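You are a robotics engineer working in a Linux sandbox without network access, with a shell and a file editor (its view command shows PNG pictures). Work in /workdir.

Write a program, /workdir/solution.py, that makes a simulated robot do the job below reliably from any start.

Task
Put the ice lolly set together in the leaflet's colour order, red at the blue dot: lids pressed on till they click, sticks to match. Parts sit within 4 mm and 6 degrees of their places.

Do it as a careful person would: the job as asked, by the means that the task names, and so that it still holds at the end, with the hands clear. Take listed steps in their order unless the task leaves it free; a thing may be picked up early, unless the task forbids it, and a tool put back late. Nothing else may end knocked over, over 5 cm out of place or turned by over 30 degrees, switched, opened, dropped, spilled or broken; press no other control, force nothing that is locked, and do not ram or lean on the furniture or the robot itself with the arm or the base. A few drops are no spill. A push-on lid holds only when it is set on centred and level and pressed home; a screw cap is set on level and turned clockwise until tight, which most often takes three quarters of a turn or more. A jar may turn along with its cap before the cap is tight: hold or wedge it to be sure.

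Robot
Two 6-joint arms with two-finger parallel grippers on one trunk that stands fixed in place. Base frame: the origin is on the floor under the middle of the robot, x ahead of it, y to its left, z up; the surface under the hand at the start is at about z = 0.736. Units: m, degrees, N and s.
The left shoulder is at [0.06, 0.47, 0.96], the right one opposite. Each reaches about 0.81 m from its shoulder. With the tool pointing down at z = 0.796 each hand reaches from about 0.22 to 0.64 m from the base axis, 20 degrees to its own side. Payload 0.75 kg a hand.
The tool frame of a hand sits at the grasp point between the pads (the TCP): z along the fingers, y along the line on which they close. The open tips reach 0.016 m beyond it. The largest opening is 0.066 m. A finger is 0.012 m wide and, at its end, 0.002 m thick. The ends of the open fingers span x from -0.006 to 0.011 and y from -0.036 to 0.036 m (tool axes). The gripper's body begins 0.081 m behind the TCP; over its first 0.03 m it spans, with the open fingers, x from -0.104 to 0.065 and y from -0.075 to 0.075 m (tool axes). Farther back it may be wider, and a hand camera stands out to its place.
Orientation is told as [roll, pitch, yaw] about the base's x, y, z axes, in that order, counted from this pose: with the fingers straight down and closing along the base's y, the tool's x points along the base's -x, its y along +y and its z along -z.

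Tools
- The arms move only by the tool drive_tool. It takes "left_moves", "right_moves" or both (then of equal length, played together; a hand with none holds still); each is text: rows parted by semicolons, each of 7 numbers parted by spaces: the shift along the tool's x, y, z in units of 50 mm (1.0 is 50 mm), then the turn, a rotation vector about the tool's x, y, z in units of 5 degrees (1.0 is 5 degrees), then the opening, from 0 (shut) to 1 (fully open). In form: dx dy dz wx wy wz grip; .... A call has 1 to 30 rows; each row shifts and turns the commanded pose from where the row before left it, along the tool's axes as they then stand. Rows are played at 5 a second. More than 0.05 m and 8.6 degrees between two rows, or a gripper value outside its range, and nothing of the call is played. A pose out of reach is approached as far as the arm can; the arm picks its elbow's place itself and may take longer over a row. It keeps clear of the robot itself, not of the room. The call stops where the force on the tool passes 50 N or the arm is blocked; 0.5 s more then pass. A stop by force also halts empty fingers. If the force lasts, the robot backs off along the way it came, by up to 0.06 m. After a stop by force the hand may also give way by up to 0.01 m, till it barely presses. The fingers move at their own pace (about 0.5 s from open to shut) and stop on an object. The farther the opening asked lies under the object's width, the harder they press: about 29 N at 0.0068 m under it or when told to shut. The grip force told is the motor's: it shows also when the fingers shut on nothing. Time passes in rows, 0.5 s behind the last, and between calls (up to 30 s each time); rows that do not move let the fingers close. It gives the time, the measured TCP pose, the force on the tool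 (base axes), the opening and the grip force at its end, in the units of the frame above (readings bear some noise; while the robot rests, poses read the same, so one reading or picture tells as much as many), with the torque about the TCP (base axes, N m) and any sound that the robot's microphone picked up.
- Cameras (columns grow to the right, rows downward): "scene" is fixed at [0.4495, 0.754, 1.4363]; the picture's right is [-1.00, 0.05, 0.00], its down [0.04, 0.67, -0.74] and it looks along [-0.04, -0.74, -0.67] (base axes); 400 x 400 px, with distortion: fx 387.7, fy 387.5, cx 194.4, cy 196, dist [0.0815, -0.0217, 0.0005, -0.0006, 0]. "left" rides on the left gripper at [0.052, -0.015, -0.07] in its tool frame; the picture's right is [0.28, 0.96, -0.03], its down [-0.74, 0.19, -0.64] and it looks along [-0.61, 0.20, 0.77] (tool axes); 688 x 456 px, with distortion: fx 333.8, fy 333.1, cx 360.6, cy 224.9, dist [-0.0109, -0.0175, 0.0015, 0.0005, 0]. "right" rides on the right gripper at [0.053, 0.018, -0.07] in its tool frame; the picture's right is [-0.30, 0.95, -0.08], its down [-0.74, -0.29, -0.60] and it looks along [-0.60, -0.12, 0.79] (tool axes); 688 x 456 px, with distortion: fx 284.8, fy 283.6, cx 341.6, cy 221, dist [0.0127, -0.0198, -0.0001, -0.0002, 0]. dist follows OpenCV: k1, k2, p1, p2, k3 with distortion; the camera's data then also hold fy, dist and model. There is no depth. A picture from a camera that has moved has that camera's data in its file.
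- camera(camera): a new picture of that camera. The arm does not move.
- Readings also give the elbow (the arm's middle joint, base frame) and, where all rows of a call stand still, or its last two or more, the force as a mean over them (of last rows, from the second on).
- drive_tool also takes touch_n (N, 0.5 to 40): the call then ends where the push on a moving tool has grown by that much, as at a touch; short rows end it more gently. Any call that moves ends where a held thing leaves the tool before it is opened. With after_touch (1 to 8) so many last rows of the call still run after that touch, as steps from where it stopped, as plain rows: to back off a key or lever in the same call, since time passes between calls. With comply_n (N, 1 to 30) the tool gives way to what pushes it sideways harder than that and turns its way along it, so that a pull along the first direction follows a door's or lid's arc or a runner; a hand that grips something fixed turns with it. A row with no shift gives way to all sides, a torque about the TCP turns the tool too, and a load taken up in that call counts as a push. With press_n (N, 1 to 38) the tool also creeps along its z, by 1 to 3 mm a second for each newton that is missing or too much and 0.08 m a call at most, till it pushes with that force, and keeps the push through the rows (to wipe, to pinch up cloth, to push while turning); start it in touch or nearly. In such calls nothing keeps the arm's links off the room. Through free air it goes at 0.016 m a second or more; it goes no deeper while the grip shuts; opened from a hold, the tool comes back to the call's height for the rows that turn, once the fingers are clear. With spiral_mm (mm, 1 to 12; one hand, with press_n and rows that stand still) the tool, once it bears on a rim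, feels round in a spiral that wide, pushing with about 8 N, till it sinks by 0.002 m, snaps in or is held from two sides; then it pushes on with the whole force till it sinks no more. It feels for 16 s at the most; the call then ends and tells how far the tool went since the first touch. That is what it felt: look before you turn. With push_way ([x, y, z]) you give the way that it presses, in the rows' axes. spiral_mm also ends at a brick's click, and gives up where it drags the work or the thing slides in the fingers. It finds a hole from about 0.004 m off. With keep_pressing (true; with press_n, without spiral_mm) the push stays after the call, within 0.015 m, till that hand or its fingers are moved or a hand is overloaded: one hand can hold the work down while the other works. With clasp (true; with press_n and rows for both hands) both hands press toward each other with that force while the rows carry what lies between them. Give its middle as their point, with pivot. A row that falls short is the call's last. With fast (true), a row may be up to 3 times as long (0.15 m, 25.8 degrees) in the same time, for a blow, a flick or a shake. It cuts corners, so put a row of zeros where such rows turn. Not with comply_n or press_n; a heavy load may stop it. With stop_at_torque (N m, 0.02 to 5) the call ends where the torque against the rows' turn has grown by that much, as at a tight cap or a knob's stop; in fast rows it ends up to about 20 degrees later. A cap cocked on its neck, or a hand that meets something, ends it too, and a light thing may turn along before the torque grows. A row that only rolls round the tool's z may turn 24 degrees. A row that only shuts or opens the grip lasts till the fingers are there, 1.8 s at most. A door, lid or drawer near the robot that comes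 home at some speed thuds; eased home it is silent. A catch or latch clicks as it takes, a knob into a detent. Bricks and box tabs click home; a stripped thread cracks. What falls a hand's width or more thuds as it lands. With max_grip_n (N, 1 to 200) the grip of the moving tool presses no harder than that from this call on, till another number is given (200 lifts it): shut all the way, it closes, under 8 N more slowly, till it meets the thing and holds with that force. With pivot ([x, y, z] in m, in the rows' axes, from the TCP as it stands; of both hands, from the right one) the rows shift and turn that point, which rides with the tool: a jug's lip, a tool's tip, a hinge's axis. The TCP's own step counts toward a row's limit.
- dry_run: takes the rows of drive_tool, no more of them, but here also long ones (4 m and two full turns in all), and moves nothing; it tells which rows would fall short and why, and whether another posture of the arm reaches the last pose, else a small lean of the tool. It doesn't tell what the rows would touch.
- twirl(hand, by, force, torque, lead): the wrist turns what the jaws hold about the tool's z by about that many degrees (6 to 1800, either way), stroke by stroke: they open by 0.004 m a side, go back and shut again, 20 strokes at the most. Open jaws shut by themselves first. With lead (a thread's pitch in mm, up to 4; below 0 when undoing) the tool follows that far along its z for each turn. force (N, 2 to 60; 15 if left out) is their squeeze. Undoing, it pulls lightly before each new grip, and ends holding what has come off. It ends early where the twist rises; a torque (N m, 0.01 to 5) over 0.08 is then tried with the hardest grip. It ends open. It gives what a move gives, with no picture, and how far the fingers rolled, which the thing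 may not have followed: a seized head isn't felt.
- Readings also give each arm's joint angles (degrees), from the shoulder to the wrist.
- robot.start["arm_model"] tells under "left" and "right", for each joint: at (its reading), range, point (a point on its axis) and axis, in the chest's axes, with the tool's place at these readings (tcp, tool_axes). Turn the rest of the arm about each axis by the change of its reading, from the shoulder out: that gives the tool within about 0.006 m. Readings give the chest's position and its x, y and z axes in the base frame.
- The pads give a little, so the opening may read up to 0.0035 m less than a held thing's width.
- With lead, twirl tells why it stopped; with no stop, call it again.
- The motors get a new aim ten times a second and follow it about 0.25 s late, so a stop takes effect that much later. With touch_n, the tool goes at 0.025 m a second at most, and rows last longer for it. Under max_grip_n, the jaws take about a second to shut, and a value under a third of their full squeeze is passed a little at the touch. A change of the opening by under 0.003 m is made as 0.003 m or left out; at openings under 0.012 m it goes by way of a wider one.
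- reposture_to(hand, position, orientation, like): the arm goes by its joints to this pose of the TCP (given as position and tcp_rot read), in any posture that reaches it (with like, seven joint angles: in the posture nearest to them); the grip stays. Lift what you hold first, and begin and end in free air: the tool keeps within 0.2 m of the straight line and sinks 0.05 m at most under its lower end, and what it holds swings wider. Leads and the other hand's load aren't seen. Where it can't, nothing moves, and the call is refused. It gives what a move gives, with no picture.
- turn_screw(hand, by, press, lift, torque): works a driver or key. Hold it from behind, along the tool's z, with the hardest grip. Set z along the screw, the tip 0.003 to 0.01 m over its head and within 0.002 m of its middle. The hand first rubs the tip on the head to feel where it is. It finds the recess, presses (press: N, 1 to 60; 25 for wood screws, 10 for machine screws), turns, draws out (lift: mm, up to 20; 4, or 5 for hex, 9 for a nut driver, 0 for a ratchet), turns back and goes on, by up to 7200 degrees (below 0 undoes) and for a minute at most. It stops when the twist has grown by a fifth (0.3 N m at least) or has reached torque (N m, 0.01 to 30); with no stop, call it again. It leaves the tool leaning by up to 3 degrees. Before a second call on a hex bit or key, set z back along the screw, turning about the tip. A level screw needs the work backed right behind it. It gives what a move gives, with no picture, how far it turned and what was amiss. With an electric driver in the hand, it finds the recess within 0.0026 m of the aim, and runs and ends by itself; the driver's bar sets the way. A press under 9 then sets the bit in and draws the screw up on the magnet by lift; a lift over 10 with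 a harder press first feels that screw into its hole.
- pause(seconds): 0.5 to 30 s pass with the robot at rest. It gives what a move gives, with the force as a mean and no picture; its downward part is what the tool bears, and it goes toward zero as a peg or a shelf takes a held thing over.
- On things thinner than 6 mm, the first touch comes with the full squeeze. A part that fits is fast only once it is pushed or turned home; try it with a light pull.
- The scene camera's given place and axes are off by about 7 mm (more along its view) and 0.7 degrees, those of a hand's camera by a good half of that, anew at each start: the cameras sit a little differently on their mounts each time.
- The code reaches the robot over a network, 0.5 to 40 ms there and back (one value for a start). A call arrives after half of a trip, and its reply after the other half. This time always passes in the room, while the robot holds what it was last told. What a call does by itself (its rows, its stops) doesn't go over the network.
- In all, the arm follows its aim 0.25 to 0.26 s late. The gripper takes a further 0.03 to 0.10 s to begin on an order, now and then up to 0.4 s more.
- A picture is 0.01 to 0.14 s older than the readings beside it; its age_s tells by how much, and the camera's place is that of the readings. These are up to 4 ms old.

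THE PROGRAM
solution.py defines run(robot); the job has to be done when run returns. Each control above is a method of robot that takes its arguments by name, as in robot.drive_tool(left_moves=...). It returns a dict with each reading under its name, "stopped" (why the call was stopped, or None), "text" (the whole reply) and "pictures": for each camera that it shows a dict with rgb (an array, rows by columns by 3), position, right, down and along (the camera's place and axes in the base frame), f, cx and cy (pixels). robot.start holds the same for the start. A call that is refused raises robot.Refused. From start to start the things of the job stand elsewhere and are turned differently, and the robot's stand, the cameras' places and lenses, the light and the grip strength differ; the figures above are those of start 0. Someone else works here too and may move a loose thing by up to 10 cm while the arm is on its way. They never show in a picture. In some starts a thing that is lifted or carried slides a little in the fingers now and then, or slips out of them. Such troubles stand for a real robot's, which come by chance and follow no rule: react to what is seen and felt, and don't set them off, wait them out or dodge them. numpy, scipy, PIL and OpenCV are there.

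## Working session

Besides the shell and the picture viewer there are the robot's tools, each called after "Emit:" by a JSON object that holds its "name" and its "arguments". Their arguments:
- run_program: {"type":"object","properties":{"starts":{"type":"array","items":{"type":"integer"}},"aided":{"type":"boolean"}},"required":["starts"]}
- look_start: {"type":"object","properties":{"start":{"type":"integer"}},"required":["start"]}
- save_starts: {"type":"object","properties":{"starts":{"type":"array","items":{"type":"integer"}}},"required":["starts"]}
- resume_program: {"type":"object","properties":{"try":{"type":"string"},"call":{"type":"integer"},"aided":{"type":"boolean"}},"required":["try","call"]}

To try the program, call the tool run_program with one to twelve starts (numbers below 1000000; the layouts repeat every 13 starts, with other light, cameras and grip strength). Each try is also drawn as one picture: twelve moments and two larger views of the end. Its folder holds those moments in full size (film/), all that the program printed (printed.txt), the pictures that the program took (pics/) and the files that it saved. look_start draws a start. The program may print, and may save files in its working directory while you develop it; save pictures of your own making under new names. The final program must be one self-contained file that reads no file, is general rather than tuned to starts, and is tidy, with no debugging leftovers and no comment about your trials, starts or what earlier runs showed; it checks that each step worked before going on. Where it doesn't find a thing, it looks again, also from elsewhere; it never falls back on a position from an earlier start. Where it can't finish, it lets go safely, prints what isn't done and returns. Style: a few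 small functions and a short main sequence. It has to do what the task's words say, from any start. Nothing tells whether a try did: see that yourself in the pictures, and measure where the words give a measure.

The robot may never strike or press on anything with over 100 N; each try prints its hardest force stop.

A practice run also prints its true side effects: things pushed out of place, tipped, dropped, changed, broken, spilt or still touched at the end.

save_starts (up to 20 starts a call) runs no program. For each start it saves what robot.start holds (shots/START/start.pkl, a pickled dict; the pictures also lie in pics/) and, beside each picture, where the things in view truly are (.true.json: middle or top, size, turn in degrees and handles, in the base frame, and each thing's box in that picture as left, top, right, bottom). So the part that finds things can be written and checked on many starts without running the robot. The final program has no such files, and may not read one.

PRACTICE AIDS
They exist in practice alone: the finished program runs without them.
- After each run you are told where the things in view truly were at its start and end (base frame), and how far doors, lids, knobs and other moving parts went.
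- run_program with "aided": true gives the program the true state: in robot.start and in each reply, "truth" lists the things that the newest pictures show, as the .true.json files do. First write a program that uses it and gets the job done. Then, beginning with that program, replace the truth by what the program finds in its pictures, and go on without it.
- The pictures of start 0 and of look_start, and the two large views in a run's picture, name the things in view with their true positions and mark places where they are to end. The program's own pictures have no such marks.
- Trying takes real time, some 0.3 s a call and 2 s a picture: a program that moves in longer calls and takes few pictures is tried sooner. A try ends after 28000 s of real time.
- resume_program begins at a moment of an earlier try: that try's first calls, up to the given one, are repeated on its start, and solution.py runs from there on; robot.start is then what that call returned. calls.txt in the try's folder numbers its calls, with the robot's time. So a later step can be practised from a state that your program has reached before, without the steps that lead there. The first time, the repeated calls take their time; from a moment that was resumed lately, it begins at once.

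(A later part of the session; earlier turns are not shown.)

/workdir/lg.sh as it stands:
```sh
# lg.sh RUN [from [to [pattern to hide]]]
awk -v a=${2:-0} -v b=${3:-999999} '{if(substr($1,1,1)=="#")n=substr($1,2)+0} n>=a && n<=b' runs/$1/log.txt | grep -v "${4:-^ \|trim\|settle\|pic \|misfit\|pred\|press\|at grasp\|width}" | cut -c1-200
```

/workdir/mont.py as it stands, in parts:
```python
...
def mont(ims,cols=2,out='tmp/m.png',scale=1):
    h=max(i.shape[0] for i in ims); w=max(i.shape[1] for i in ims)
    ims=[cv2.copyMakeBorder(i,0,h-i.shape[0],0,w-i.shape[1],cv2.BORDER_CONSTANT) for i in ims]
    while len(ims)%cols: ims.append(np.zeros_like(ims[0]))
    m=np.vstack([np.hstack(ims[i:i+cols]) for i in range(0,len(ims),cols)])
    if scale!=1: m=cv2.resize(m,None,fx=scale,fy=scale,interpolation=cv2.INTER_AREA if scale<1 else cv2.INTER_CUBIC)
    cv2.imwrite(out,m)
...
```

```bash
cd /workdir && for s in 119 121 125; do echo == $s; sh lg.sh 017_start$s 0 99999 '^ \|trim\|settle\|pic \|misfit\|pred\|press\|at grasp\|width\|observer\|nudged\| pre \|in hand\| down\|TEXT' | cut -c1-150; done
```

```text
== 119
#63 explore True 22 1.0731425899278904
#63  found wood holder on table [629.55  72.98 760.30] [ 0.00 -0.00  1.00]
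#63  found white mould on table [343.89 277.04 785.19] [0.00 0.00 1.00]
#63  found white mould on table [412.76 384.95 784.82] [-0.00 -0.00  1.00]
#63  found white mould on table [480.35 339.92 784.76] [ 0.00 -0.00  1.00]
#63  found white mould on table [491.12 436.92 784.68] [-0.00 -0.00  1.00]
#63  found red lid on table [ 670.22 -313.24  748.23] [-0.00  0.00  1.00]
#63  found yellow lid on table [ 586.70 -172.42  748.05] [-0.00 -0.00  1.00]
#63  found green lid on table [ 374.10 -231.39  747.63] [-0.00 -0.00  1.00]
#63  found blue lid on table [ 476.92 -275.99  747.56] [-0.00 -0.00  1.00]
#63  found red stick on wood holder [629.28 100.31 802.59] [-0.00 -0.03  1.00]
#63  found yellow stick on wood holder [626.92  46.15 802.28] [-0.00  0.04  1.00]
#63  found green stick on wood holder [638.85 152.64 803.51] [-0.00  0.04  1.00]
#63  found blue stick on wood holder [617.02  -7.12 801.51] [ 0.00 -0.03  1.00]
#63 CHECKPOINT cpu 20 [28.80 22.00] [161.33  41.00]
#63 MOVE white mould le+4 white stand
#95  PECK 0 0.4
#111  PECK 1 -4.2
#119  SITS white mould [-0.15  0.84 -0.03  0.13 -0.34 -0.10] False
#119 CHECKPOINT cpu 29 [46.02 43.00] [237.26  76.00]
#119 MOVE white mould le-4 white stand
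#154  PECK 0 -4.3
#162  SITS white mould [ 0.28  0.91 -0.35  0.10 -0.02 -0.21] False
#162 CHECKPOINT cpu 36 [59.43 60.00] [284.07 102.00]
#162 MOVE white mould le+4 white stand
#192  PECK 0 -4.9
#200  SITS white mould [-0.05  0.45  0.27 -0.39  0.14 -0.17] False
#200 CHECKPOINT cpu 41 [69.43 75.00] [324.23 125.00]
#200 MOVE white mould ls-4 white stand
#233  PECK 0 -1.3
#236  PECK 0 -2.8
#244  SITS white mould [-0.80 -0.57 -0.71  0.15  0.68 -0.10] False
#244 CHECKPOINT cpu 46 [82.25 92.00] [371.47 152.00]
#244 MOVE yellow lid re+60 white mould
#252 TROUBLE the yellow lid is not where it was
#262 CHECKPOINT cpu 47 [84.03 94.00] [396.10 168.00]
#262 SEARCH yellow lid 0.12
#271  found yellow lid on table [ 586.74 -173.43  746.82] [ 0.00 -0.00  1.00]
#271 MOVE yellow lid re+60 white mould
#279 TROUBLE the yellow lid is not where it was
#285 CHECKPOINT cpu 48 [89.15 99.00] [442.08 186.00]
#285 SEARCH yellow lid 0.12
#294  found yellow lid on table [ 589.39 -171.84  746.81] [-0.00  0.00 -1.00]
#294 MOVE yellow lid re-124 table
#302 TROUBLE the yellow lid is not where it was
#308 CHECKPOINT cpu 58 [ 93.10 104.00] [484.54 204.00]
#308 MOVE red lid rs+52 white mould
#315 TROUBLE the red lid is not where it was
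#321 CHECKPOINT cpu 59 [ 94.48 106.00] [496.56 215.00]
#321 SEARCH red lid 0.12
#329  found red lid on table [ 668.97 -314.99  746.72] [-0.00 -0.00  1.00]
#329 MOVE red lid rs+52 white mould
#378  PECK 0 -1.0
#381  PECK 0 -3.6
#392 TROUBLE the red lid is not where it was
#402 CHECKPOINT cpu 67 [107.61 124.00] [599.17 278.00]
#402 SEARCH red lid 0.12
#421  found red lid on white mould [493.94  92.43 837.00] [0.07 0.17 0.98]
#421  found yellow lid on table [ 587.18 -173.13  746.59] [ 0.00 -0.00  1.00]
#421 CHECKPOINT cpu 70 [111.84 130.00] [645.30 291.00]
#421 MOVE blue lid rs+4 white mould
#451  PECK 0 -4.7
#462  SITS blue lid [-0.38 -0.67  0.22 -0.51  0.12  0.26] True
#462 CHECKPOINT cpu 75 [120.64 143.00] [702.99 319.00]
#462 MOVE green lid rs+4 white mould
#490  PECK 0 -0.7
#521  PECK 1 -2.1
#524  PECK 1 -2.5
#536  SITS green lid [-0.50 -0.48 -0.60 -0.07 -0.40  0.02] True
#536 CHECKPOINT cpu 81 [134.45 164.00] [788.16 372.00]
#536 MOVE red stick le+36 red lid
#607  PECK 0 -6.1
#613  SITS red stick [ 0.49 -0.09  0.01  0.86 -0.03 -5.83] False
#613 CHECKPOINT cpu 86 [147.91 181.00] [891.70 432.00]
#613 MOVE green stick le+28 green lid
#652  PECK 0 -2.6
#658  SITS green stick [ 0.15 -0.32  0.52 -0.28  0.17 -1.40] False
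#658 CHECKPOINT cpu 90 [161.61 194.00] [960.63 464.00]
#658 MOVE blue stick le-60 wood holder
#695  PECK 0 -1.4
#698  PECK 0 -4.3
#704  SITS blue stick [ 2.00 -0.07  0.18  0.44 -0.33  0.38] False
#704 CHECKPOINT cpu 94 [172.94 209.00] [1014.67  495.00]
#704 MOVE blue stick le+28 blue lid
#765  PECK 0 -2.4
#768  PECK 0 -5.1
#774  SITS blue stick [ 0.19 -0.85  0.49 -0.28  0.04 -2.70] False
#774 CHECKPOINT cpu 100 [185.93 228.00] [1092.14  546.00]
#774 MOVE yellow lid re+12 table
#801  SITS yellow lid [ 0.83  1.40  0.15 -0.38  0.31  0.08] 0
#801 CHECKPOINT cpu 109 [189.16 232.00] [1145.37  569.00]
#801 MOVE yellow lid ls+4 white mould
#838  PECK 0 -3.9
#851  SITS yellow lid [-0.26 -0.11 -0.71 -0.46 -0.13  0.15] True
#851 CHECKPOINT cpu 114 [196.53 243.00] [1226.64  608.00]
#851 MOVE yellow stick le+52 yellow lid
#919  PECK 0 -3.7
#925  SITS yellow stick [-1.43  0.30  0.43 -0.11  0.62  1.01] False
#925 CHECKPOINT cpu 119 [209.42 260.00] [1315.63  665.00]
#940  FINAL red stick True 1 [-0.11  0.43  0.21  1.25  0.12 -0.69]
#940  FINAL yellow stick True 2 [ -0.05   0.21  -0.68   0.23   0.68 179.80]
#940  FINAL green stick True 3 [ 1.40  0.03 -0.14 -0.05 -1.01  0.36]
#940  FINAL blue stick None 3 [ 0.00  0.00  0.00  0.00  0.00 -0.00]
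#940 CHECKPOINT cpu 123 [212.45 264.00] [1355.20  676.00]
#940 SEARCH blue stick 0.12
#956  found blue stick on blue lid [290.57   0.92 825.54] [-0.01  0.01  1.00]
#956 CHECKPOINT cpu 127 [216.80 270.00] [1397.35  686.00]
#968  FINAL red stick True 1 [-0.20  0.09 -0.23  0.16  0.74 -0.99]
#968  FINAL yellow stick True 2 [  0.29  -0.28   0.48  -0.31  -0.38 179.77]
#968  FINAL green stick True 3 [ 0.75  0.01  0.31 -0.04 -0.65  0.84]
#968  FINAL blue stick True 3 [ 0.34  0.23 -0.20 -0.04 -0.11  0.21]
== 121
#57 explore True 22 1.0009405516006624
#57  found wood holder on table [561.10  92.88 753.02] [-0.00 -0.00  1.00]
#57  found white mould on table [662.65  73.30 775.95] [-0.00 -0.00  1.00]
#57  found white mould on table [628.95 295.83 775.32] [ 0.00 -0.00  1.00]
#57  found white mould on table [537.00 259.39 774.73] [0.00 0.00 1.00]
#57  found white mould on table [492.25 346.11 773.47] [-0.01  0.00  1.00]
#57  found red lid on table [ 450.15 -196.68  739.63] [ 0.00 -0.00  1.00]
#57  found yellow lid on table [ 568.57 -176.27  739.77] [ 0.00 -0.00  1.00]
#57  found blue lid on table [509.40 -91.62 739.80] [-0.00 -0.00  1.00]
#57  found red stick on wood holder [542.77  72.33 792.22] [-0.00  0.05  1.00]
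#57  found yellow stick on wood holder [550.86  19.88 792.23] [0.00 0.03 1.00]
#57  found green stick on wood holder [575.27 166.75 791.90] [0.01 0.03 1.00]
#57  found blue stick on wood holder [564.10 117.63 791.85] [-0.00 -0.04  1.00]
#57 CHECKPOINT cpu 26 [30.00 22.00] [141.85  35.00]
#57 MOVE white mould ls+12 white stand
#91  PECK 0 -8.3
#99  SITS white mould [-0.73 -0.05 -0.27 -0.29  0.62  0.00] False
#99 CHECKPOINT cpu 31 [44.74 35.00] [210.16  64.00]
#99 MOVE white mould ls-4 white stand
#132  PECK 0 -2.8
#140  SITS white mould [-0.35  0.60 -0.88  0.72 -0.20 -0.00] False
#140 CHECKPOINT cpu 38 [57.15 50.00] [265.96  90.00]
#140 MOVE white mould ls-4 white stand
#167  PECK 0 -2.5
#170  PECK 0 -3.0
#178  SITS white mould [ 0.77 -0.04 -0.29 -0.25  0.39 -0.19] False
#178 CHECKPOINT cpu 43 [73.24 67.00] [315.78 111.00]
#178 TROUBLE there is no way to bring the white mould to its place
#188 CHECKPOINT cpu 44 [73.24 67.00] [326.22 121.00]
#188 SEARCH green lid inf
#227 TROUBLE the green lid was not found
#229 CHECKPOINT cpu 56 [83.73 81.00] [422.09 148.00]
#229 MOVE yellow lid rs+28 white mould
#270  PECK 0 -2.5
#278  SITS yellow lid [-0.56  0.02  0.72 -0.06  0.39  0.29] True
#278 CHECKPOINT cpu 60 [95.87 94.00] [482.47 184.00]
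#278 MOVE blue lid rs+4 white mould
#310  PECK 0 -2.1
#313  PECK 0 -2.7
#321  SITS blue lid [-0.45  0.85  1.24 -0.26 -0.02  0.55] True
#321 CHECKPOINT cpu 64 [105.47 107.00] [533.43 214.00]
#321 MOVE yellow stick rs+44 yellow lid
#352  PECK 0 -2.3
#355  PECK 0 -2.3
#377  PECK 1 -2.0
#380  PECK 1 -5.1
#386  SITS yellow stick [ 0.04  1.12  0.56  0.53 -0.15  0.37] False
#386 CHECKPOINT cpu 72 [122.62 130.00] [597.31 256.00]
#386 MOVE blue stick ls+20 blue lid
#417  PECK 0 -0.7
#445  PECK 1 -1.6
#448  PECK 1 -1.9
#464  PECK 2 -2.6
#470  SITS blue stick [-0.68  0.70  0.63  0.31  0.63 -0.79] False
#470 CHECKPOINT cpu 80 [141.96 157.00] [687.81 313.00]
#470 TROUBLE there is no way to bring the white mould to its place
#480 CHECKPOINT cpu 81 [141.96 157.00] [698.68 323.00]
#480 TROUBLE there is no way to bring the white mould to its place
#484 CHECKPOINT cpu 81 [141.96 157.00] [702.45 327.00]
#484 SEARCH green lid inf
#523 TROUBLE the green lid was not found
#527 CHECKPOINT cpu 92 [152.12 171.00] [790.02 356.00]
#527 MOVE white mould ls+52k white stand
#556  PECK 0 -1.5
#559  PECK 0 -2.8
#579  SITS white mould [ 0.41  1.91  2.46  5.51 -0.11 -0.07] False
#579 CHECKPOINT cpu 97 [170.94 192.00] [861.34 387.00]
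#592  FINAL white mould True 3 [ -0.55   0.53  -0.08  -0.81   0.25 179.43]
#592  FINAL yellow stick True 3 [-0.27  0.01 -0.55  0.54  0.03  1.33]
#592  FINAL blue stick True 3 [ 0.09  0.41 -1.32  1.71 -0.18  2.01]
#592 CHECKPOINT cpu 99 [174.06 196.00] [896.92 396.00]
#603  FINAL white mould True 3 [  0.79   0.21  -0.13  -2.23  -0.22 179.39]
#603  FINAL yellow stick True 3 [ 0.05  0.13  0.00  0.07 -0.57  0.04]
#603  FINAL blue stick True 3 [-0.24 -0.11 -0.22  0.45  0.09  0.79]
#603 CHECKPOINT cpu 102 [177.18 200.00] [929.81 403.00]
#614  FINAL white mould True 3 [ -0.31  -0.05  -0.19  -0.01   0.53 179.95]
#614  FINAL yellow stick True 3 [-0.46  0.02 -0.41  0.33  0.08 -0.80]
#614  FINAL blue stick True 3 [-0.12  0.53  0.28  0.79 -0.02 -0.09]
== 125
#57 explore True 22 1.023581480776467
#57  found wood holder on table [596.99  37.18 767.91] [ 0.00 -0.00  1.00]
#57  found white mould on table [558.49 273.02 791.53] [ 0.00 -0.00  1.00]
#57  found white mould on table [528.85 203.18 791.15] [ 0.00 -0.00  1.00]
#57  found white mould on table [505.76 349.64 790.46] [-0.01  0.00  1.00]
#57  found white mould on table [349.07 337.42 790.47] [ 0.00 -0.00  1.00]
#57  found red lid on table [ 438.92 -221.37  755.54] [0.00 0.00 1.00]
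#57  found yellow lid on table [ 655.09 -125.97  755.72] [ 0.00 -0.00  1.00]
#57  found green lid on table [ 571.14 -191.30  755.76] [ 0.00  0.00 -1.00]
#57  found blue lid on table [ 364.94 -274.58  755.25] [-0.00 -0.00  1.00]
#57  found red stick on wood holder [598.07  62.87 808.60] [ 0.00 -0.03  1.00]
#57  found yellow stick on wood holder [591.32 -39.62 807.94] [ 0.00 -0.03  1.00]
#57  found green stick on wood holder [601.57 113.88 808.84] [ 0.00 -0.02  1.00]
#57  found blue stick on wood holder [594.97  11.31 807.88] [ 0.00 -0.03  1.00]
#57 CHECKPOINT cpu 21 [27.07 22.00] [127.08  35.00]
#57 MOVE white mould ls+12 white stand
#83  PECK 0 -1.1
#86  PECK 0 -0.9
#99  PECK 1 -0.9
#102  PECK 1 -0.9
#121  PECK 2 -4.3
#129  SITS white mould [ 0.54  0.80 -0.43  0.13 -0.14 -0.24] False
#129 CHECKPOINT cpu 32 [56.09 55.00] [222.02  74.00]
#129 MOVE white mould ls+4 white stand
#165  PECK 0 -3.0
#185  SITS white mould [-0.38 -0.69  0.08 -0.43  0.46 -1.18] False
#185 CHECKPOINT cpu 39 [74.00 78.00] [281.72 107.00]
#185 MOVE white mould ls+4 white stand
#213  PECK 0 -1.3
#216  PECK 0 -1.8
#233  PECK 1 -4.6
#241  SITS white mould [ 0.32  0.31 -0.90  0.11 -0.48 -0.26] False
#241 CHECKPOINT cpu 47 [ 93.59 105.00] [343.42 136.00]
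#241 MOVE white mould ls+4 white stand
#269  PECK 0 -5.2
#277  SITS white mould [-0.05 -0.02 -0.26 -0.17  0.15  0.46] False
#277 CHECKPOINT cpu 52 [105.83 120.00] [394.40 157.00]
#277 MOVE yellow lid re+36 white mould
#315  PECK 0 -2.3
#318  PECK 0 -3.5
#330  SITS yellow lid [-0.11  0.02  0.06  0.35  0.12 -0.18] True
#330 CHECKPOINT cpu 56 [117.07 135.00] [466.50 195.00]
#330 MOVE red lid re+20 white mould
#359  PECK 0 2.6
#372  PECK 1 -4.0
#383  SITS red lid [-0.30  0.21  0.66 -0.24  0.55 -0.71] True
#383 CHECKPOINT cpu 61 [128.91 152.00] [522.89 231.00]
#383 MOVE blue lid rs+12 white mould
#408  PECK 0 -4.1
#418  SITS blue lid [ 0.19 -0.23  0.07 -0.16  0.35 -0.45] True
#418 CHECKPOINT cpu 65 [136.71 163.00] [589.96 255.00]
#418 MOVE green lid rs+156 table
#440 TROUBLE the green lid is not where it was
#446 CHECKPOINT cpu 82 [139.36 167.00] [645.64 279.00]
#446 SEARCH green lid 0.12
#455  found green lid on table [ 475.44 -335.11  756.54] [ 0.00 -0.00  1.00]
#455 MOVE green lid rs+28 white mould
#489  PECK 0 -0.9
#492  PECK 0 -1.4
#507  PECK 1 -4.7
#518  SITS green lid [ 0.25 -0.02  0.01 -0.02 -0.18  0.00] True
#518 CHECKPOINT cpu 89 [154.97 191.00] [737.46 327.00]
#518 MOVE yellow stick re+44 yellow lid
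#552  PECK 0 -4.2
#558  SITS yellow stick [ 0.83  0.80  0.71  0.57 -0.83  0.57] False
#558 CHECKPOINT cpu 93 [162.85 202.00] [786.83 356.00]
#558 MOVE red stick le+36 red lid
#614  PECK 0 -2.3
#617  PECK 0 -4.0
#623  SITS red stick [-0.16 -0.28  0.74 -0.21 -0.18 -1.26] False
#623 CHECKPOINT cpu 100 [178.78 221.00] [872.38 402.00]
#623 MOVE green stick le+28 green lid
#661  PECK 0 -0.9
#664  PECK 0 -0.8
#698  PECK 1 -4.0
#704  SITS green stick [-0.20 -0.29  0.52 -0.19 -0.14 -1.69] False
#704 CHECKPOINT cpu 107 [201.58 244.00] [971.29 460.00]
#704 MOVE blue stick le+44 wood holder
#744  PECK 0 -1.4
#747  PECK 0 -1.6
#787  PECK 1 -2.7
#793  SITS blue stick [ 0.90 -0.18 -0.01  1.58 -0.06 -1.00] False
#793 CHECKPOINT cpu 113 [217.75 267.00] [1061.72  526.00]
#793 TROUBLE there is no way to bring the blue stick to its place
#803 CHECKPOINT cpu 115 [217.75 267.00] [1075.81  536.00]
#803 TROUBLE there is no way to bring the blue stick to its place
#811 CHECKPOINT cpu 117 [217.75 267.00] [1085.25  544.00]
#811 TROUBLE there is no way to bring the blue stick to its place
#814 CHECKPOINT cpu 119 [217.75 267.00] [1090.40  547.00]
#830  FINAL blue lid True 3 [ -0.12  -0.05  -0.42  -0.23   0.28 179.83]
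#830  FINAL red stick True 3 [ 0.35 -0.39 -0.01 -0.82  0.10 -0.73]
#830  FINAL yellow stick True 3 [ 0.68 -0.15 -0.48 -0.52 -0.12 -4.38]
#830  FINAL green stick None 1 [0.00 0.00 0.00 0.00 0.00 0.00]
#830 CHECKPOINT cpu 125 [220.52 271.00] [1132.52  559.00]
#830 SEARCH green stick 0.12
#847 SEARCH green stick 0.22
#869 SEARCH green stick inf
#910 TROUBLE the green stick was not found
#914 CHECKPOINT cpu 160 [241.38 299.00] [1346.65  615.00]
#914 SEARCH green stick 0.12
#931  found green stick on green lid [379.53  36.30 829.94] [-0.01 -0.01  1.00]
#931 CHECKPOINT cpu 163 [245.29 305.00] [1383.92  626.00]
#941  FINAL blue lid True 3 [ -0.13  -0.01  -0.21  -0.16   0.00 179.87]
#941  FINAL red stick True 3 [-0.02 -0.48 -0.30 -1.22  0.21 -0.57]
#941  FINAL yellow stick True 2 [-0.14  0.11 -0.06 -0.16  0.86  1.49]
#941  FINAL green stick True 2 [-0.66  0.24 -0.17 -0.25  0.17  1.99]
#941 CHECKPOINT cpu 168 [247.94 309.00] [1410.89  632.00]
#954  FINAL blue lid True 2 [  -0.15    0.14   -0.06   -0.41    0.33 -179.98]
#954  FINAL red stick True 3 [-0.08 -0.20 -0.37 -0.99 -0.03  0.57]
#954  FINAL yellow stick True 3 [-0.21  0.34  0.47  0.57  0.10  2.62]
#954  FINAL green stick True 0 [-0.00 -0.00  0.00 -0.00 -0.00 -0.00]
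```

```bash
cd /workdir && cat t4.py truth.py mont.py t8.py; sh lg.sh 017_start119 244 330 'trim\|settle' | head -60
```

```text
from off import *
for path in sys.argv[1:]:
    path,_,upto=path.partition(':')
    scene,views=load(path,int(upto) if upto else None);t=time.time();FITS.clear();n=int(path.split('start')[-1]);th=things(n%13)
    ok=calibrate(scene,views);st=[x for x in th if x['name']=='lolly stand'][0]
    print(path,len(views),ok,'scale %.3f'%(scene.scale()),read_leaflet(scene,views),''.join(c[0] for c in scene.order),
      'dot',dot_end(scene,views)*round(math.cos((yaw(scene.stand)-st['yaw'])*DEG)),end=' | ')
    for p in scene.parts[1:]:
        FITS.clear();ok=find(scene,p,views)
        if ok:
            c=p.centre();x=min([x for x in th if p.kind in x['name'].split()[-1]],key=lambda x:norm(c-x['centre']))
            e=norm((c-x['centre'])[:2])*1000;a=abs((yaw(p)-x['yaw']+90)%180-90)
            print('%.0f/%.0f'%(e,a) if e<9 and a<8 and(p.kind in('mould','holder') or x['name'].startswith(p.colour)) and not x.get('used') else f'WRONG({p} {c} {[f[2] and round(f[2].quality,2) for f in FITS[-5:]]})',end=' ');x['used']=1
        else: print(f'MISSING({p})',np.array(sorted([f[2].quality for f in FITS if f[2]])[-4:]),end=' ')
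    print('%.0fs'%(time.time()-t),[x['centre'] for x in th if not x.get('used') and x['name'] not in('lolly stand','leaflet')])
    pickle.dump((scene,views),open('tmp/scene%s.pkl'%n,'wb'))
import json
def things(s):
    th={}
    for k in (s,s+13):
      for c in ['scene','left','right']:
        try: J=json.load(open(f'shots/{k}/pics/000_{c}.true.json'))['things']
        except FileNotFoundError: continue
        for t in J: th.setdefault((t['name'],) if 'mould' not in t['name'] else (t['name'],round(t['centre'][0],3),t['yaw']),t)
    return list(th.values())
import cv2,numpy as np,sys
def mont(ims,cols=2,out='tmp/m.png',scale=1):
    h=max(i.shape[0] for i in ims); w=max(i.shape[1] for i in ims)
    ims=[cv2.copyMakeBorder(i,0,h-i.shape[0],0,w-i.shape[1],cv2.BORDER_CONSTANT) for i in ims]
    while len(ims)%cols: ims.append(np.zeros_like(ims[0]))
    m=np.vstack([np.hstack(ims[i:i+cols]) for i in range(0,len(ims),cols)])
    if scale!=1: m=cv2.resize(m,None,fx=scale,fy=scale,interpolation=cv2.INTER_AREA if scale<1 else cv2.INTER_CUBIC)
    cv2.imwrite(out,m)
if __name__=='__main__':
    d=sys.argv[1]; 
    import glob
    ims=[]
    for n in sys.argv[2].split(','):
        f=sorted(glob.glob(f'{d}/pics/{int(n):03d}_*.png'))[0]
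        im=cv2.imread(f)
        if 'scene' not in f: im=im[::-1,::-1].copy()
        cv2.putText(im,n,(5,20),0,0.6,(255,0,255),2); ims.append(im)
    mont(ims,int(sys.argv[3]) if len(sys.argv)>3 else 2,scale=float(sys.argv[4]) if len(sys.argv)>4 else 1)
from off import *
import fake
def world(n):
    scene=Scene(fake.Fake(n));th=things(n);st=[t for t in th if t['name']=='lolly stand'][0]
    scene.belief.x[scene.slot]=math.log(st['size'][0]/.292),st['foot_top_z'][0]-.738;scene.unseen=[]
    scene.stand.attach(scene,shift(*np.array(st['centre'][:2])/scene.scale()),turn(z=st['yaw']*DEG),np.zeros(6));truthify(scene,n)
    lf={0:(.774,.005,-105,.429),4:(.784,.114,-89,.389),2:(.82,.167,-90,.4),5:(.766,.055,-83,.41),6:(.76,.161,-88,.41)}
    for t in th:
        if t['name']=='leaflet': lf[n]=(*t['centre'][:2],t['yaw'],t['size'][0])
    x,y,a,w=lf.get(n,(.8,0,-90,.42))
    scene.leaflet=Shape([(ring(w*1000, 200, 0, at=(0, 100)), ring(w*1000, 10, 280, at=(0, 167)))], step=15),shift(x,y,scene.pose()[2,3])@turn(z=a*DEG)@shift(y=-.235*w)
    return scene
def desc(p):
    g=p.pose;return '%s%s%+d%s'%(p.arm.side[0],'se'[int(abs(g[0,1])>.72)],round(math.degrees(math.acos(-g[2,2]))*np.sign(-g[2,0])),'k' if .1<abs(g[0,1])<.9 else '')
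if __name__=='__main__':
  for n in map(int,sys.argv[1:]):
    scene=world(n);t=time.time();line=f'{n}: '
    J=[[(m,Goal(scene.stand,shift(x*MM,0,4*MM),np.eye(4),.046)) for m,x in zip(scene.moulds,WINDOWS)]]
    J+=[[(scene.lids[c],Goal(m,shift(z=79*MM),np.eye(4),.006)) for c,m in zip(COLOURS,scene.moulds)]]
    J+=[[(scene.sticks[c],Goal(scene.lids[c],shift(z=-55.9*MM),np.eye(4),.066)) for c in COLOURS]]
    for jobs in J:
      while jobs:
        costs=[best_way(scene,p,grasps(scene,p,rigid(p.pose())),g)[0] for p,g in jobs]
        i=int(np.argmax([c if c<np.inf else -1 for c in costs]));p,g=jobs.pop(i);line+=p.colour[0]+':'
        for k in range(3):
            try: p.goal=g;gr,end=plan_move(scene,p)
            except Trouble: line+='XXXX';break
            line+=desc(gr);p.attach(*end[:3],np.zeros(6))
            if end.parent is g.parent: break
            line+='>H>' if end.parent is scene.holder else '>' if end.offset[2,2]>.5 else '>L>'
        p.attach(*g[:3],np.zeros(6));line+='(%.0f) '%costs[i]
    print(line,'%.0fs'%(time.time()-t))
#244   pic 243 l stand:0.90/1/198 stand:0.91/0/202 mould:0.84/1/153 mould:0.85/0/152
#244   pic 244 r stand:0.82/2/153 stand:0.83/2/154 mould:0.84/10/191 mould:0.83/10/188
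#244  SITS white mould [-0.80 -0.57 -0.71  0.15  0.68 -0.10] False
#244 CHECKPOINT cpu 46 [82.25 92.00] [371.47 152.00]
#244 MOVE yellow lid re+60 white mould
#248   pic 248 r lid:0.75/2/200 lid:0.75/0/200
#252   pic 252 r lid:0.52/0/180 lid:0.54/1/178
#252 TROUBLE the yellow lid is not where it was
#262 CHECKPOINT cpu 47 [84.03 94.00] [396.10 168.00]
#262 SEARCH yellow lid 0.12
#271  found yellow lid on table [ 586.74 -173.43  746.82] [ 0.00 -0.00  1.00]
#271 MOVE yellow lid re+60 white mould
#275   pic 275 r lid:0.72/4/199 lid:0.72/0/199
#279   pic 279 r lid:0.50/0/182 lid:0.49/0/180
#279 TROUBLE the yellow lid is not where it was
#285 CHECKPOINT cpu 48 [89.15 99.00] [442.08 186.00]
#285 SEARCH yellow lid 0.12
#294  found yellow lid on table [ 589.39 -171.84  746.81] [-0.00  0.00 -1.00]
#294 MOVE yellow lid re-124 table
#298   pic 298 r lid:0.62/7/199 lid:0.66/6/198
#302   pic 302 r lid:0.49/1/198 lid:0.59/3/202
#302 TROUBLE the yellow lid is not where it was
#308 CHECKPOINT cpu 58 [ 93.10 104.00] [484.54 204.00]
#308 MOVE red lid rs+52 white mould
#311   pic 311 r lid:0.73/1/220 lid:0.73/0/220
#315   pic 315 r lid:0.53/0/168 lid:0.53/0/168
#315 TROUBLE the red lid is not where it was
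#321 CHECKPOINT cpu 59 [ 94.48 106.00] [496.56 215.00]
#321 SEARCH red lid 0.12
#329  found red lid on table [ 668.97 -314.99  746.72] [-0.00 -0.00  1.00]
#329 MOVE red lid rs+52 white mould
```

```bash
cd /workdir && grep -h "TROUBLE" runs/016*/log.txt runs/017*/log.txt | sed 's/^#[0-9]* //' | sort | uniq -c; for r in runs/017* runs/016*; do echo $r; grep -B4 "TROUBLE.*not where" $r/log.txt | grep "pic\|TROU"; done
```

```text
      1 TROUBLE the blue lid is not where it was
      3 TROUBLE the blue stick is not to be seen in the fingers
      1 TROUBLE the green lid does not go in
      3 TROUBLE the green lid is not where it was
      4 TROUBLE the green lid was not found
      3 TROUBLE the green stick is not to be seen in the fingers
      1 TROUBLE the green stick was not found
      2 TROUBLE the red lid is not where it was
      1 TROUBLE the red stick is not to be seen in the fingers
      1 TROUBLE the right arm is not where it should be
     17 TROUBLE the white stand was not found
      4 TROUBLE the yellow lid is not where it was
      1 TROUBLE the yellow stick is not to be seen in the fingers
      3 TROUBLE there is no way to bring the blue stick to its place
      1 TROUBLE there is no way to bring the green lid to its place
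      3 TROUBLE there is no way to bring the white mould to its place
runs/017_start117
runs/017_start119
#252   pic 252 r lid:0.52/0/180 lid:0.54/1/178
#252 TROUBLE the yellow lid is not where it was
#279   pic 279 r lid:0.50/0/182 lid:0.49/0/180
#279 TROUBLE the yellow lid is not where it was
#302   pic 302 r lid:0.49/1/198 lid:0.59/3/202
#302 TROUBLE the yellow lid is not where it was
#315   pic 315 r lid:0.53/0/168 lid:0.53/0/168
#315 TROUBLE the red lid is not where it was
#392   pic 391 r stand:- stand:- mould:- mould:- lid:0.24/6/134 lid:0.26/6/131
#392   pic 392 l stand:0.77/9/319 stand:0.87/1/315 mould:- mould:- lid:0.40/17/311 lid:0.21/7/315
#392 TROUBLE the red lid is not where it was
runs/017_start121
runs/017_start122
runs/017_start124
runs/017_start125
#440   pic 440 r lid:0.01/1/143 lid:0.21/9/154
#440 TROUBLE the green lid is not where it was
runs/017_start126
#509   pic 509 r lid:0.29/18/191 lid:0.46/16/202
#509 TROUBLE the green lid is not where it was
runs/017_start127
#243   pic 243 r lid:0.00/5/292 lid:0.02/3/290
#243 TROUBLE the yellow lid is not where it was
runs/017_start128
#570   pic 569 l stand:0.83/13/123 stand:0.84/1/128 mould:- mould:- lid:0.16/16/272 lid:0.19/30/263
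#570   pic 570 r stand:0.15/3/218 stand:0.72/6/248 mould:- mould:- lid:0.00/13/289 lid:0.00/12/297
#570 TROUBLE the green lid is not where it was
runs/017_start129
runs/016_start105
runs/016_start107
runs/016_start109
#850 TROUBLE the right arm is not where it should be
runs/016_start110
#289   pic 289 r lid:0.00/1/286 lid:0.00/0/286
#289 TROUBLE the blue lid is not where it was
```

```bash
cd /workdir && cat > ov2.py <<'E'
import sys,cv2
from mont import mont
ims=[]
for a in sys.argv[1].split(','):
    r,n=a.split(':');import glob
    r=glob.glob('runs/%s_start%s'%tuple(r.split('/')))[0]
    im=cv2.imread('%s/o%04d.jpg'%(r,int(n)));cv2.putText(im,a,(5,20),0,0.6,(255,255,0),2);ims.append(im)
mont(ims,int(sys.argv[2]) if len(sys.argv)>2 else 2,scale=float(sys.argv[3]) if len(sys.argv)>3 else 1)
E
python3 ov2.py 017/119:252,017/119:315,017/119:392,017/126:509,017/127:243,017/128:569,017/128:570,016/110:289 2
```

```text
(no output)
```

View /workdir/tmp/m.png

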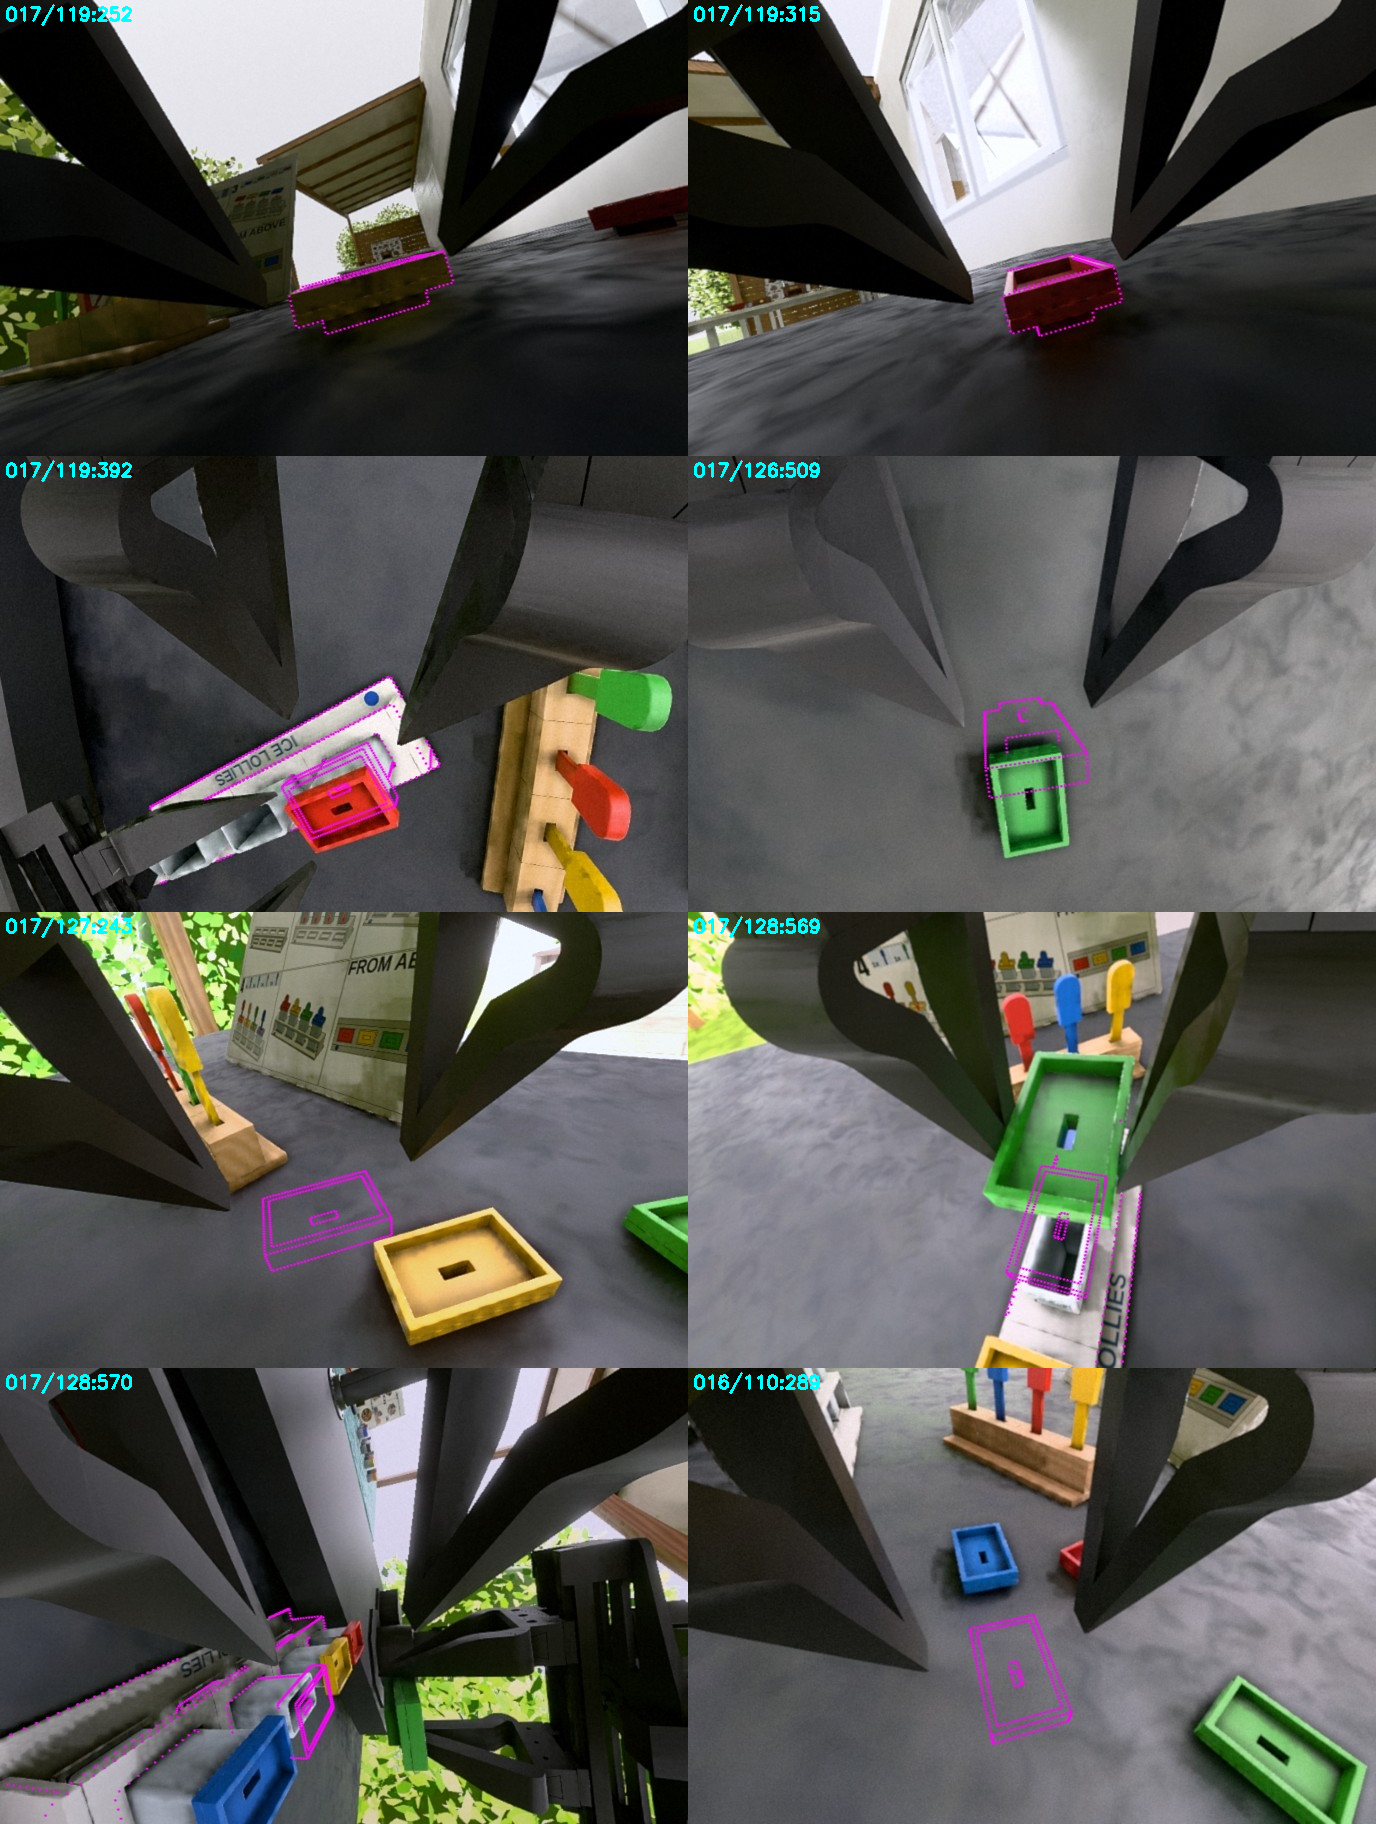

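```bash
cd /workdir && sh lg.sh 017_start128 500 600 'trim\|settle' | head -90
```

```text
#504   pic 503 l stand:0.96/0/84 stand:0.96/1/84 mould:- mould:- lid:0.89/0/248 lid:0.89/0/248
#504   pic 504 r stand:0.64/0/216 stand:0.65/8/217 mould:0.65/0/60 mould:0.68/6/71 lid:0.86/3/222 lid:0.86/4/222
#504  misfit [-0.85 -0.45  2.42 -0.25  0.07 -0.99] True
#504  pre [-0.85 -0.45  2.42 -0.25  0.07 -0.99]
#507   pic 506 l stand:0.95/0/80 stand:0.96/1/80 mould:- mould:- lid:0.91/0/247 lid:0.91/0/247
#507   pic 507 r stand:0.66/0/218 stand:0.67/5/220 mould:- mould:- lid:0.90/1/209 lid:0.90/2/209
#507  misfit [ 0.14 -0.81 -1.33 -0.46 -0.47 -0.97] True
#507  PECK 1 -1.3
#510   pic 509 l stand:0.96/0/80 stand:0.95/1/82 mould:- mould:- lid:0.91/0/249 lid:0.91/0/247
#510   pic 510 r stand:0.67/0/218 stand:0.66/20/221 mould:- mould:- lid:0.88/0/209 lid:0.88/1/209
#510  misfit [ 0.16 -0.85 -1.34 -0.50 -0.45 -0.92] True
#510  PECK 1 -1.3
#513   pic 512 l stand:0.98/1/94 stand:0.97/1/99 mould:- mould:- lid:0.88/0/249 lid:0.87/0/249
#513   pic 513 r stand:0.72/0/218 stand:0.72/11/222 mould:0.82/0/103 mould:0.82/7/123 lid:0.85/0/213 lid:0.85/1/213
#513  misfit [-2.23 -0.91 11.05  0.03  0.88 -1.12] True
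#518   pic 517 l stand:0.99/1/80 stand:0.99/0/85 mould:- mould:- lid:0.91/0/248 lid:0.90/0/247
#518   pic 518 r stand:0.71/0/218 stand:0.70/3/219 mould:0.77/0/89 mould:0.78/6/101 lid:0.88/5/222 lid:0.88/7/222
#518  misfit [-0.28 -1.26  7.78 -0.35 -0.35 -0.19] True
#521  pre [ 1.97 -0.23 -0.11 -0.41 -1.21 -0.09]
#524   pic 523 l stand:0.97/0/78 stand:0.97/0/78 mould:- mould:- lid:0.92/0/247 lid:0.91/0/246
#524   pic 524 r stand:0.72/0/215 stand:0.72/2/215 mould:- mould:- lid:0.94/3/208 lid:0.94/4/208
#524  misfit [ 2.18 -0.39 -0.67 -0.46 -1.50 -0.18] True
#524  PECK 2 -0.7
#527   pic 526 l stand:0.95/0/81 stand:0.95/1/86 mould:- mould:- lid:0.91/0/248 lid:0.91/0/248
#527   pic 527 r stand:0.72/1/214 stand:0.70/4/216 mould:0.75/0/104 mould:0.76/6/107 lid:0.83/4/222 lid:0.84/5/222
#527  misfit [ 0.36  0.92  7.78 -0.23 -0.40 -0.26] True
#530   pic 529 l stand:0.95/0/83 stand:0.97/0/81 mould:- mould:- lid:0.91/0/247 lid:0.90/0/247
#530   pic 530 r stand:0.73/0/219 stand:0.73/2/223 mould:0.80/0/98 mould:0.80/6/97 lid:0.83/2/222 lid:0.83/3/222
#530  misfit [ 0.97  1.41  7.77 -0.05 -0.40 -0.30] True
#538   pic 537 l stand:0.94/0/83 stand:0.97/0/76 mould:- mould:- lid:0.91/0/247 lid:0.91/0/246
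#538   pic 538 r stand:0.71/0/217 stand:0.70/2/216 mould:- mould:- lid:0.85/2/220 lid:0.85/3/220
#538  misfit [-0.68 -0.19  1.13 -0.00 -0.16  0.14] True
#538  pre [-0.68 -0.19  1.13 -0.00 -0.16  0.14]
#541   pic 540 l stand:0.95/2/84 stand:0.96/1/80 mould:- mould:- lid:0.91/0/247 lid:0.91/0/247
#541   pic 541 r stand:0.71/0/218 stand:0.69/5/223 mould:- mould:- lid:0.95/1/206 lid:0.95/1/206
#541  misfit [-1.04 -0.65 -2.53 -0.24 -0.29  0.24] True
#541  PECK 3 -2.5
#542  press 5 [2.2, -2.9, 2.7] [ 0.23 -0.27  0.74 -0.46 -0.44  0.31] [0.3635, 0.1451, 0.8602]
#543  press 10 [3.0, -3.1, 5.4] [ 0.28  0.28  0.70 -0.36 -0.01  0.59] [0.3626, 0.1449, 0.8593]
#544  press 15 [1.5, -1.5, 7.5] [ 0.27  0.70  1.05 -0.35 -0.06  0.45] [0.3625, 0.1449, 0.859]
#545  press 20 [3.4, -3.6, 13.5] [ 0.26  1.19  1.29 -0.39  0.02  0.34] [0.3624, 0.145, 0.8588]
#546  press 25 [2.4, -1.4, 18.1] [ 0.23  1.62  1.62 -0.38 -0.04  0.39] [0.3624, 0.1452, 0.8586]
#547  press 30 [4.8, -6.2, 22.0] [ 0.18  2.11  1.68 -0.31  0.25  0.18] [0.3621, 0.1456, 0.8576]
#548  press 35 [5.3, -5.4, 21.0] [ 0.19  2.48  1.92 -0.37  0.21  0.21] [0.3616, 0.1461, 0.8565]
#549  press 40 [1.2, -1.7, 10.2] [ 0.15  0.97  0.73 -0.40 -0.06  0.19] [0.3522, 0.157, 0.8347]
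#551  TAMP
#558  press 5 [0.6, -0.6, 6.0] [ 0.16 -0.06  0.55 -0.40 -0.50  0.29] [0.3672, 0.1404, 0.8746]
#559  press 10 [1.3, -1.7, 8.6] [ 0.10  0.41  0.84 -0.33 -0.45  0.18] [0.3674, 0.1404, 0.8745]
#560  press 15 [-1.0, 0.4, 13.0] [ 0.10  0.91  1.08 -0.37 -0.42  0.18] [0.3673, 0.1405, 0.8744]
#561  press 20 [2.2, -2.1, 19.4] [ 0.10  1.36  1.40 -0.41 -0.42  0.18] [0.3674, 0.1404, 0.8743]
#562  press 25 [-0.8, -0.6, 21.9] [ 0.08  1.86  1.62 -0.40 -0.47  0.14] [0.3671, 0.1408, 0.8741]
#563  press 30 [-0.8, 0.2, 24.3] [ 0.08  2.39  1.84 -0.33 -0.41  0.09] [0.3668, 0.1407, 0.8741]
#564  press 35 [1.8, -3.4, 30.0] [ 0.10  2.81  2.16 -0.43 -0.52  0.34] [0.3666, 0.1409, 0.8738]
#565  press 40 [2.9, -2.8, 21.1] [ 0.06  2.27  1.66 -0.22  0.20  0.21] [0.3637, 0.1434, 0.8621]
#570   nudged white stand
#570   pic 569 l stand:0.83/13/123 stand:0.84/1/128 mould:- mould:- lid:0.16/16/272 lid:0.19/30/263
#570   pic 570 r stand:0.15/3/218 stand:0.72/6/248 mould:- mould:- lid:0.00/13/289 lid:0.00/12/297
#570 TROUBLE the green lid is not where it was
#580 CHECKPOINT cpu 73 [136.25 174.00] [784.06 406.00]
#580 SEARCH green lid 0.12
#590 SEARCH green lid 0.22
```

```bash
cd /workdir && sh lg.sh 017_start119 329 395 'zzz' | head -120
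```

```text
#329  found red lid on table [ 668.97 -314.99  746.72] [-0.00 -0.00  1.00]
#329 MOVE red lid rs+52 white mould
#332   pic 332 r lid:0.87/1/223 lid:0.87/0/223
#332    settle [-2.14 -4.42  0.06] [ 0.03 -0.03  0.31 -0.00  1.22  0.00]
#333    settle [0.72 0.19 2.08] [ 0.05 -0.03 -0.43  0.00  0.00 -0.00]
#335   pic 335 r lid:0.67/1/181 lid:0.67/0/181
#335    settle [-3.29 -4.90 -0.99] [-0.18 -0.41  1.11 -0.00  0.00  0.00]
#336    settle [ 1.54 -1.61  2.82] [-0.15 -0.18 -0.05 -0.00  0.00  0.00]
#337    settle [ 1.17 -0.09  1.69] [ 0.03  0.07 -0.38  0.00  0.00  0.00]
#338    settle [ 0.04 -0.95 -1.03] [-0.00  0.27 -0.40  0.00  0.00 -0.00]
#339    settle [-2.02 -0.87 -1.31] [ 0.03 -0.14  0.59 -0.00  0.00  0.00]
#340    settle [-2.00 -0.17 -1.49] [ 0.09 -0.07  0.48 -0.00  0.00  0.00]
#341    settle [-1.67  0.32 -0.95] [ 0.12 -0.09  0.46 -0.00  0.00  0.00]
#342    settle [0.28 1.14 1.79] [ 0.10 -0.15 -0.03  0.00  0.00  0.00]
#343    settle [0.39 1.05 1.51] [ 0.10 -0.06 -0.15  0.00  0.00  0.00]
#343  at grasp [ 1.12 -1.11  1.02  0.02  0.12 -0.23]
#344  width 0.0355 0.03641965217131162
#346   pic 346 r lid:0.82/0/119 lid:0.78/0/147
#346  in hand [-0.05 -0.19  0.83 -0.31 -0.22 -0.12]
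#348  observer at 0.21, cos -0.13
#350   pic 349 r stand:- stand:- mould:0.76/0/136 mould:0.76/0/136 lid:0.96/0/99 lid:0.65/0/151
#350   pic 350 l stand:0.87/2/309 stand:0.87/1/310 mould:0.62/0/89 mould:0.61/0/89 lid:0.87/13/219 lid:0.87/21/219
#350  misfit [-1.76  4.39 25.25  0.69 -0.02 -0.12] True
#350    settle [ -3.37   3.13 -18.29] [ 0.28  1.44  0.74 -1.72 -1.79  2.96]
#351    settle [-1.92  1.91 -2.21] [ 0.14  0.05  0.40 -0.00 -0.00  0.97]
#352    settle [-1.97  0.40 -2.45] [ 0.08 -0.09  0.54  0.00 -0.00 -0.00]
#353    settle [-0.68  1.67  2.86] [ 0.03 -0.25  0.02  0.00 -0.00 -0.00]
#356   pic 355 r stand:- stand:- mould:0.51/0/79 mould:0.57/3/77 lid:0.84/2/149 lid:0.85/0/133
#356   pic 356 l stand:0.89/0/247 stand:0.89/0/251 mould:- mould:- lid:0.88/1/219 lid:0.88/4/219
#356  misfit [ 0.50  2.30  3.05  0.33 -0.37 -0.19] True
#356    trim [-0.52  2.28 -3.06] 2.76
#357    trim [-0.06 -0.63 -4.40] 0.32
#358    trim [-0.12 -1.33 -3.49] 0.83
#359    trim [-0.88  0.21 -3.65] 0.95
#360    trim [-0.15  0.20 -2.00] 0.50
#361    trim [-0.19 -0.76 -1.35] 0.56
#362    trim [ 0.05 -0.79 -1.29] 0.62
#363    trim [-0.18  0.85 -0.21] 0.89
#364    trim [-0.19 -1.12 -1.98] 0.82
#365    trim [-0.64  1.65 -0.88] 1.87
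#366    trim [-0.14 -1.87 -2.71] 1.46
#367    trim [-0.82  0.07 -2.20] 0.74
#368    trim [-0.86  0.14 -2.33] 0.82
#369    trim [ 0.24 -0.47 -2.24] 0.45
#371   pic 370 r stand:- stand:- mould:0.43/1/64 mould:0.38/3/63 lid:0.82/0/149 lid:0.83/0/148
#371   pic 371 l stand:0.90/0/234 stand:0.90/0/234 mould:- mould:- lid:0.87/0/223 lid:0.87/2/223
#371  misfit [0.19 0.03 1.34 0.37 0.01 0.11] True
#371    trim [ 0.17  0.10 -1.34] 0.42
#372    trim [ 0.61 -0.80 -1.44] 0.94
#373    trim [ 0.61 -0.80 -1.44] 0.94
#374    trim [ 0.61 -1.15 -1.60] 1.18
#375    trim [0.55 1.52 0.17] 1.59
#375  pre [ 1.15  1.14 -0.17  0.61 -0.34  0.21]
#378   pic 377 r stand:- stand:- mould:- mould:- lid:0.87/0/148 lid:0.89/0/145
#378   pic 378 l stand:0.91/0/233 stand:0.91/0/233 mould:- mould:- lid:0.88/0/241 lid:0.87/1/239
#378  misfit [ 0.96  0.73 -0.96  0.40 -0.26  0.19] True
#378  PECK 0 -1.0
#381   pic 380 r stand:- stand:- mould:- mould:- lid:0.62/0/144 lid:0.66/0/143
#381   pic 381 l stand:0.91/0/229 stand:0.91/0/230 mould:- mould:- lid:0.87/2/227 lid:0.87/2/227
#381  misfit [ 1.98  1.05 -3.57  0.55 -0.41  0.17] True
#381  PECK 0 -3.6
#382  press 5 [0.0, 1.2, 1.1] [ 0.13  0.58  0.33 -0.55 -0.15  0.68] [0.4878, 0.1004, 0.8524]
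#383  press 10 [1.8, 2.6, 9.3] [0.31 1.30 0.60 0.05 0.53 0.48] [0.4887, 0.1002, 0.8509]
#384  press 15 [1.6, -1.4, 12.9] [0.36 2.03 1.31 0.09 0.41 0.93] [0.4888, 0.0999, 0.8509]
#385  press 20 [3.6, 5.3, 17.5] [0.41 2.82 1.69 0.74 0.70 0.69] [0.4889, 0.0999, 0.8507]
#386  press 25 [2.4, 1.0, 22.9] [0.40 3.55 2.22 1.35 0.70 0.73] [0.4888, 0.0997, 0.8504]
#387   TEXT ['heard: snap']
#387  press 30 [3.2, 3.1, 27.8] [0.47 4.27 2.73 1.68 0.85 0.92] [0.489, 0.0994, 0.8496]
#392   nudged white stand
#392   pic 391 r stand:- stand:- mould:- mould:- lid:0.24/6/134 lid:0.26/6/131
#392   pic 392 l stand:0.77/9/319 stand:0.87/1/315 mould:- mould:- lid:0.40/17/311 lid:0.21/7/315
#392 TROUBLE the red lid is not where it was
```

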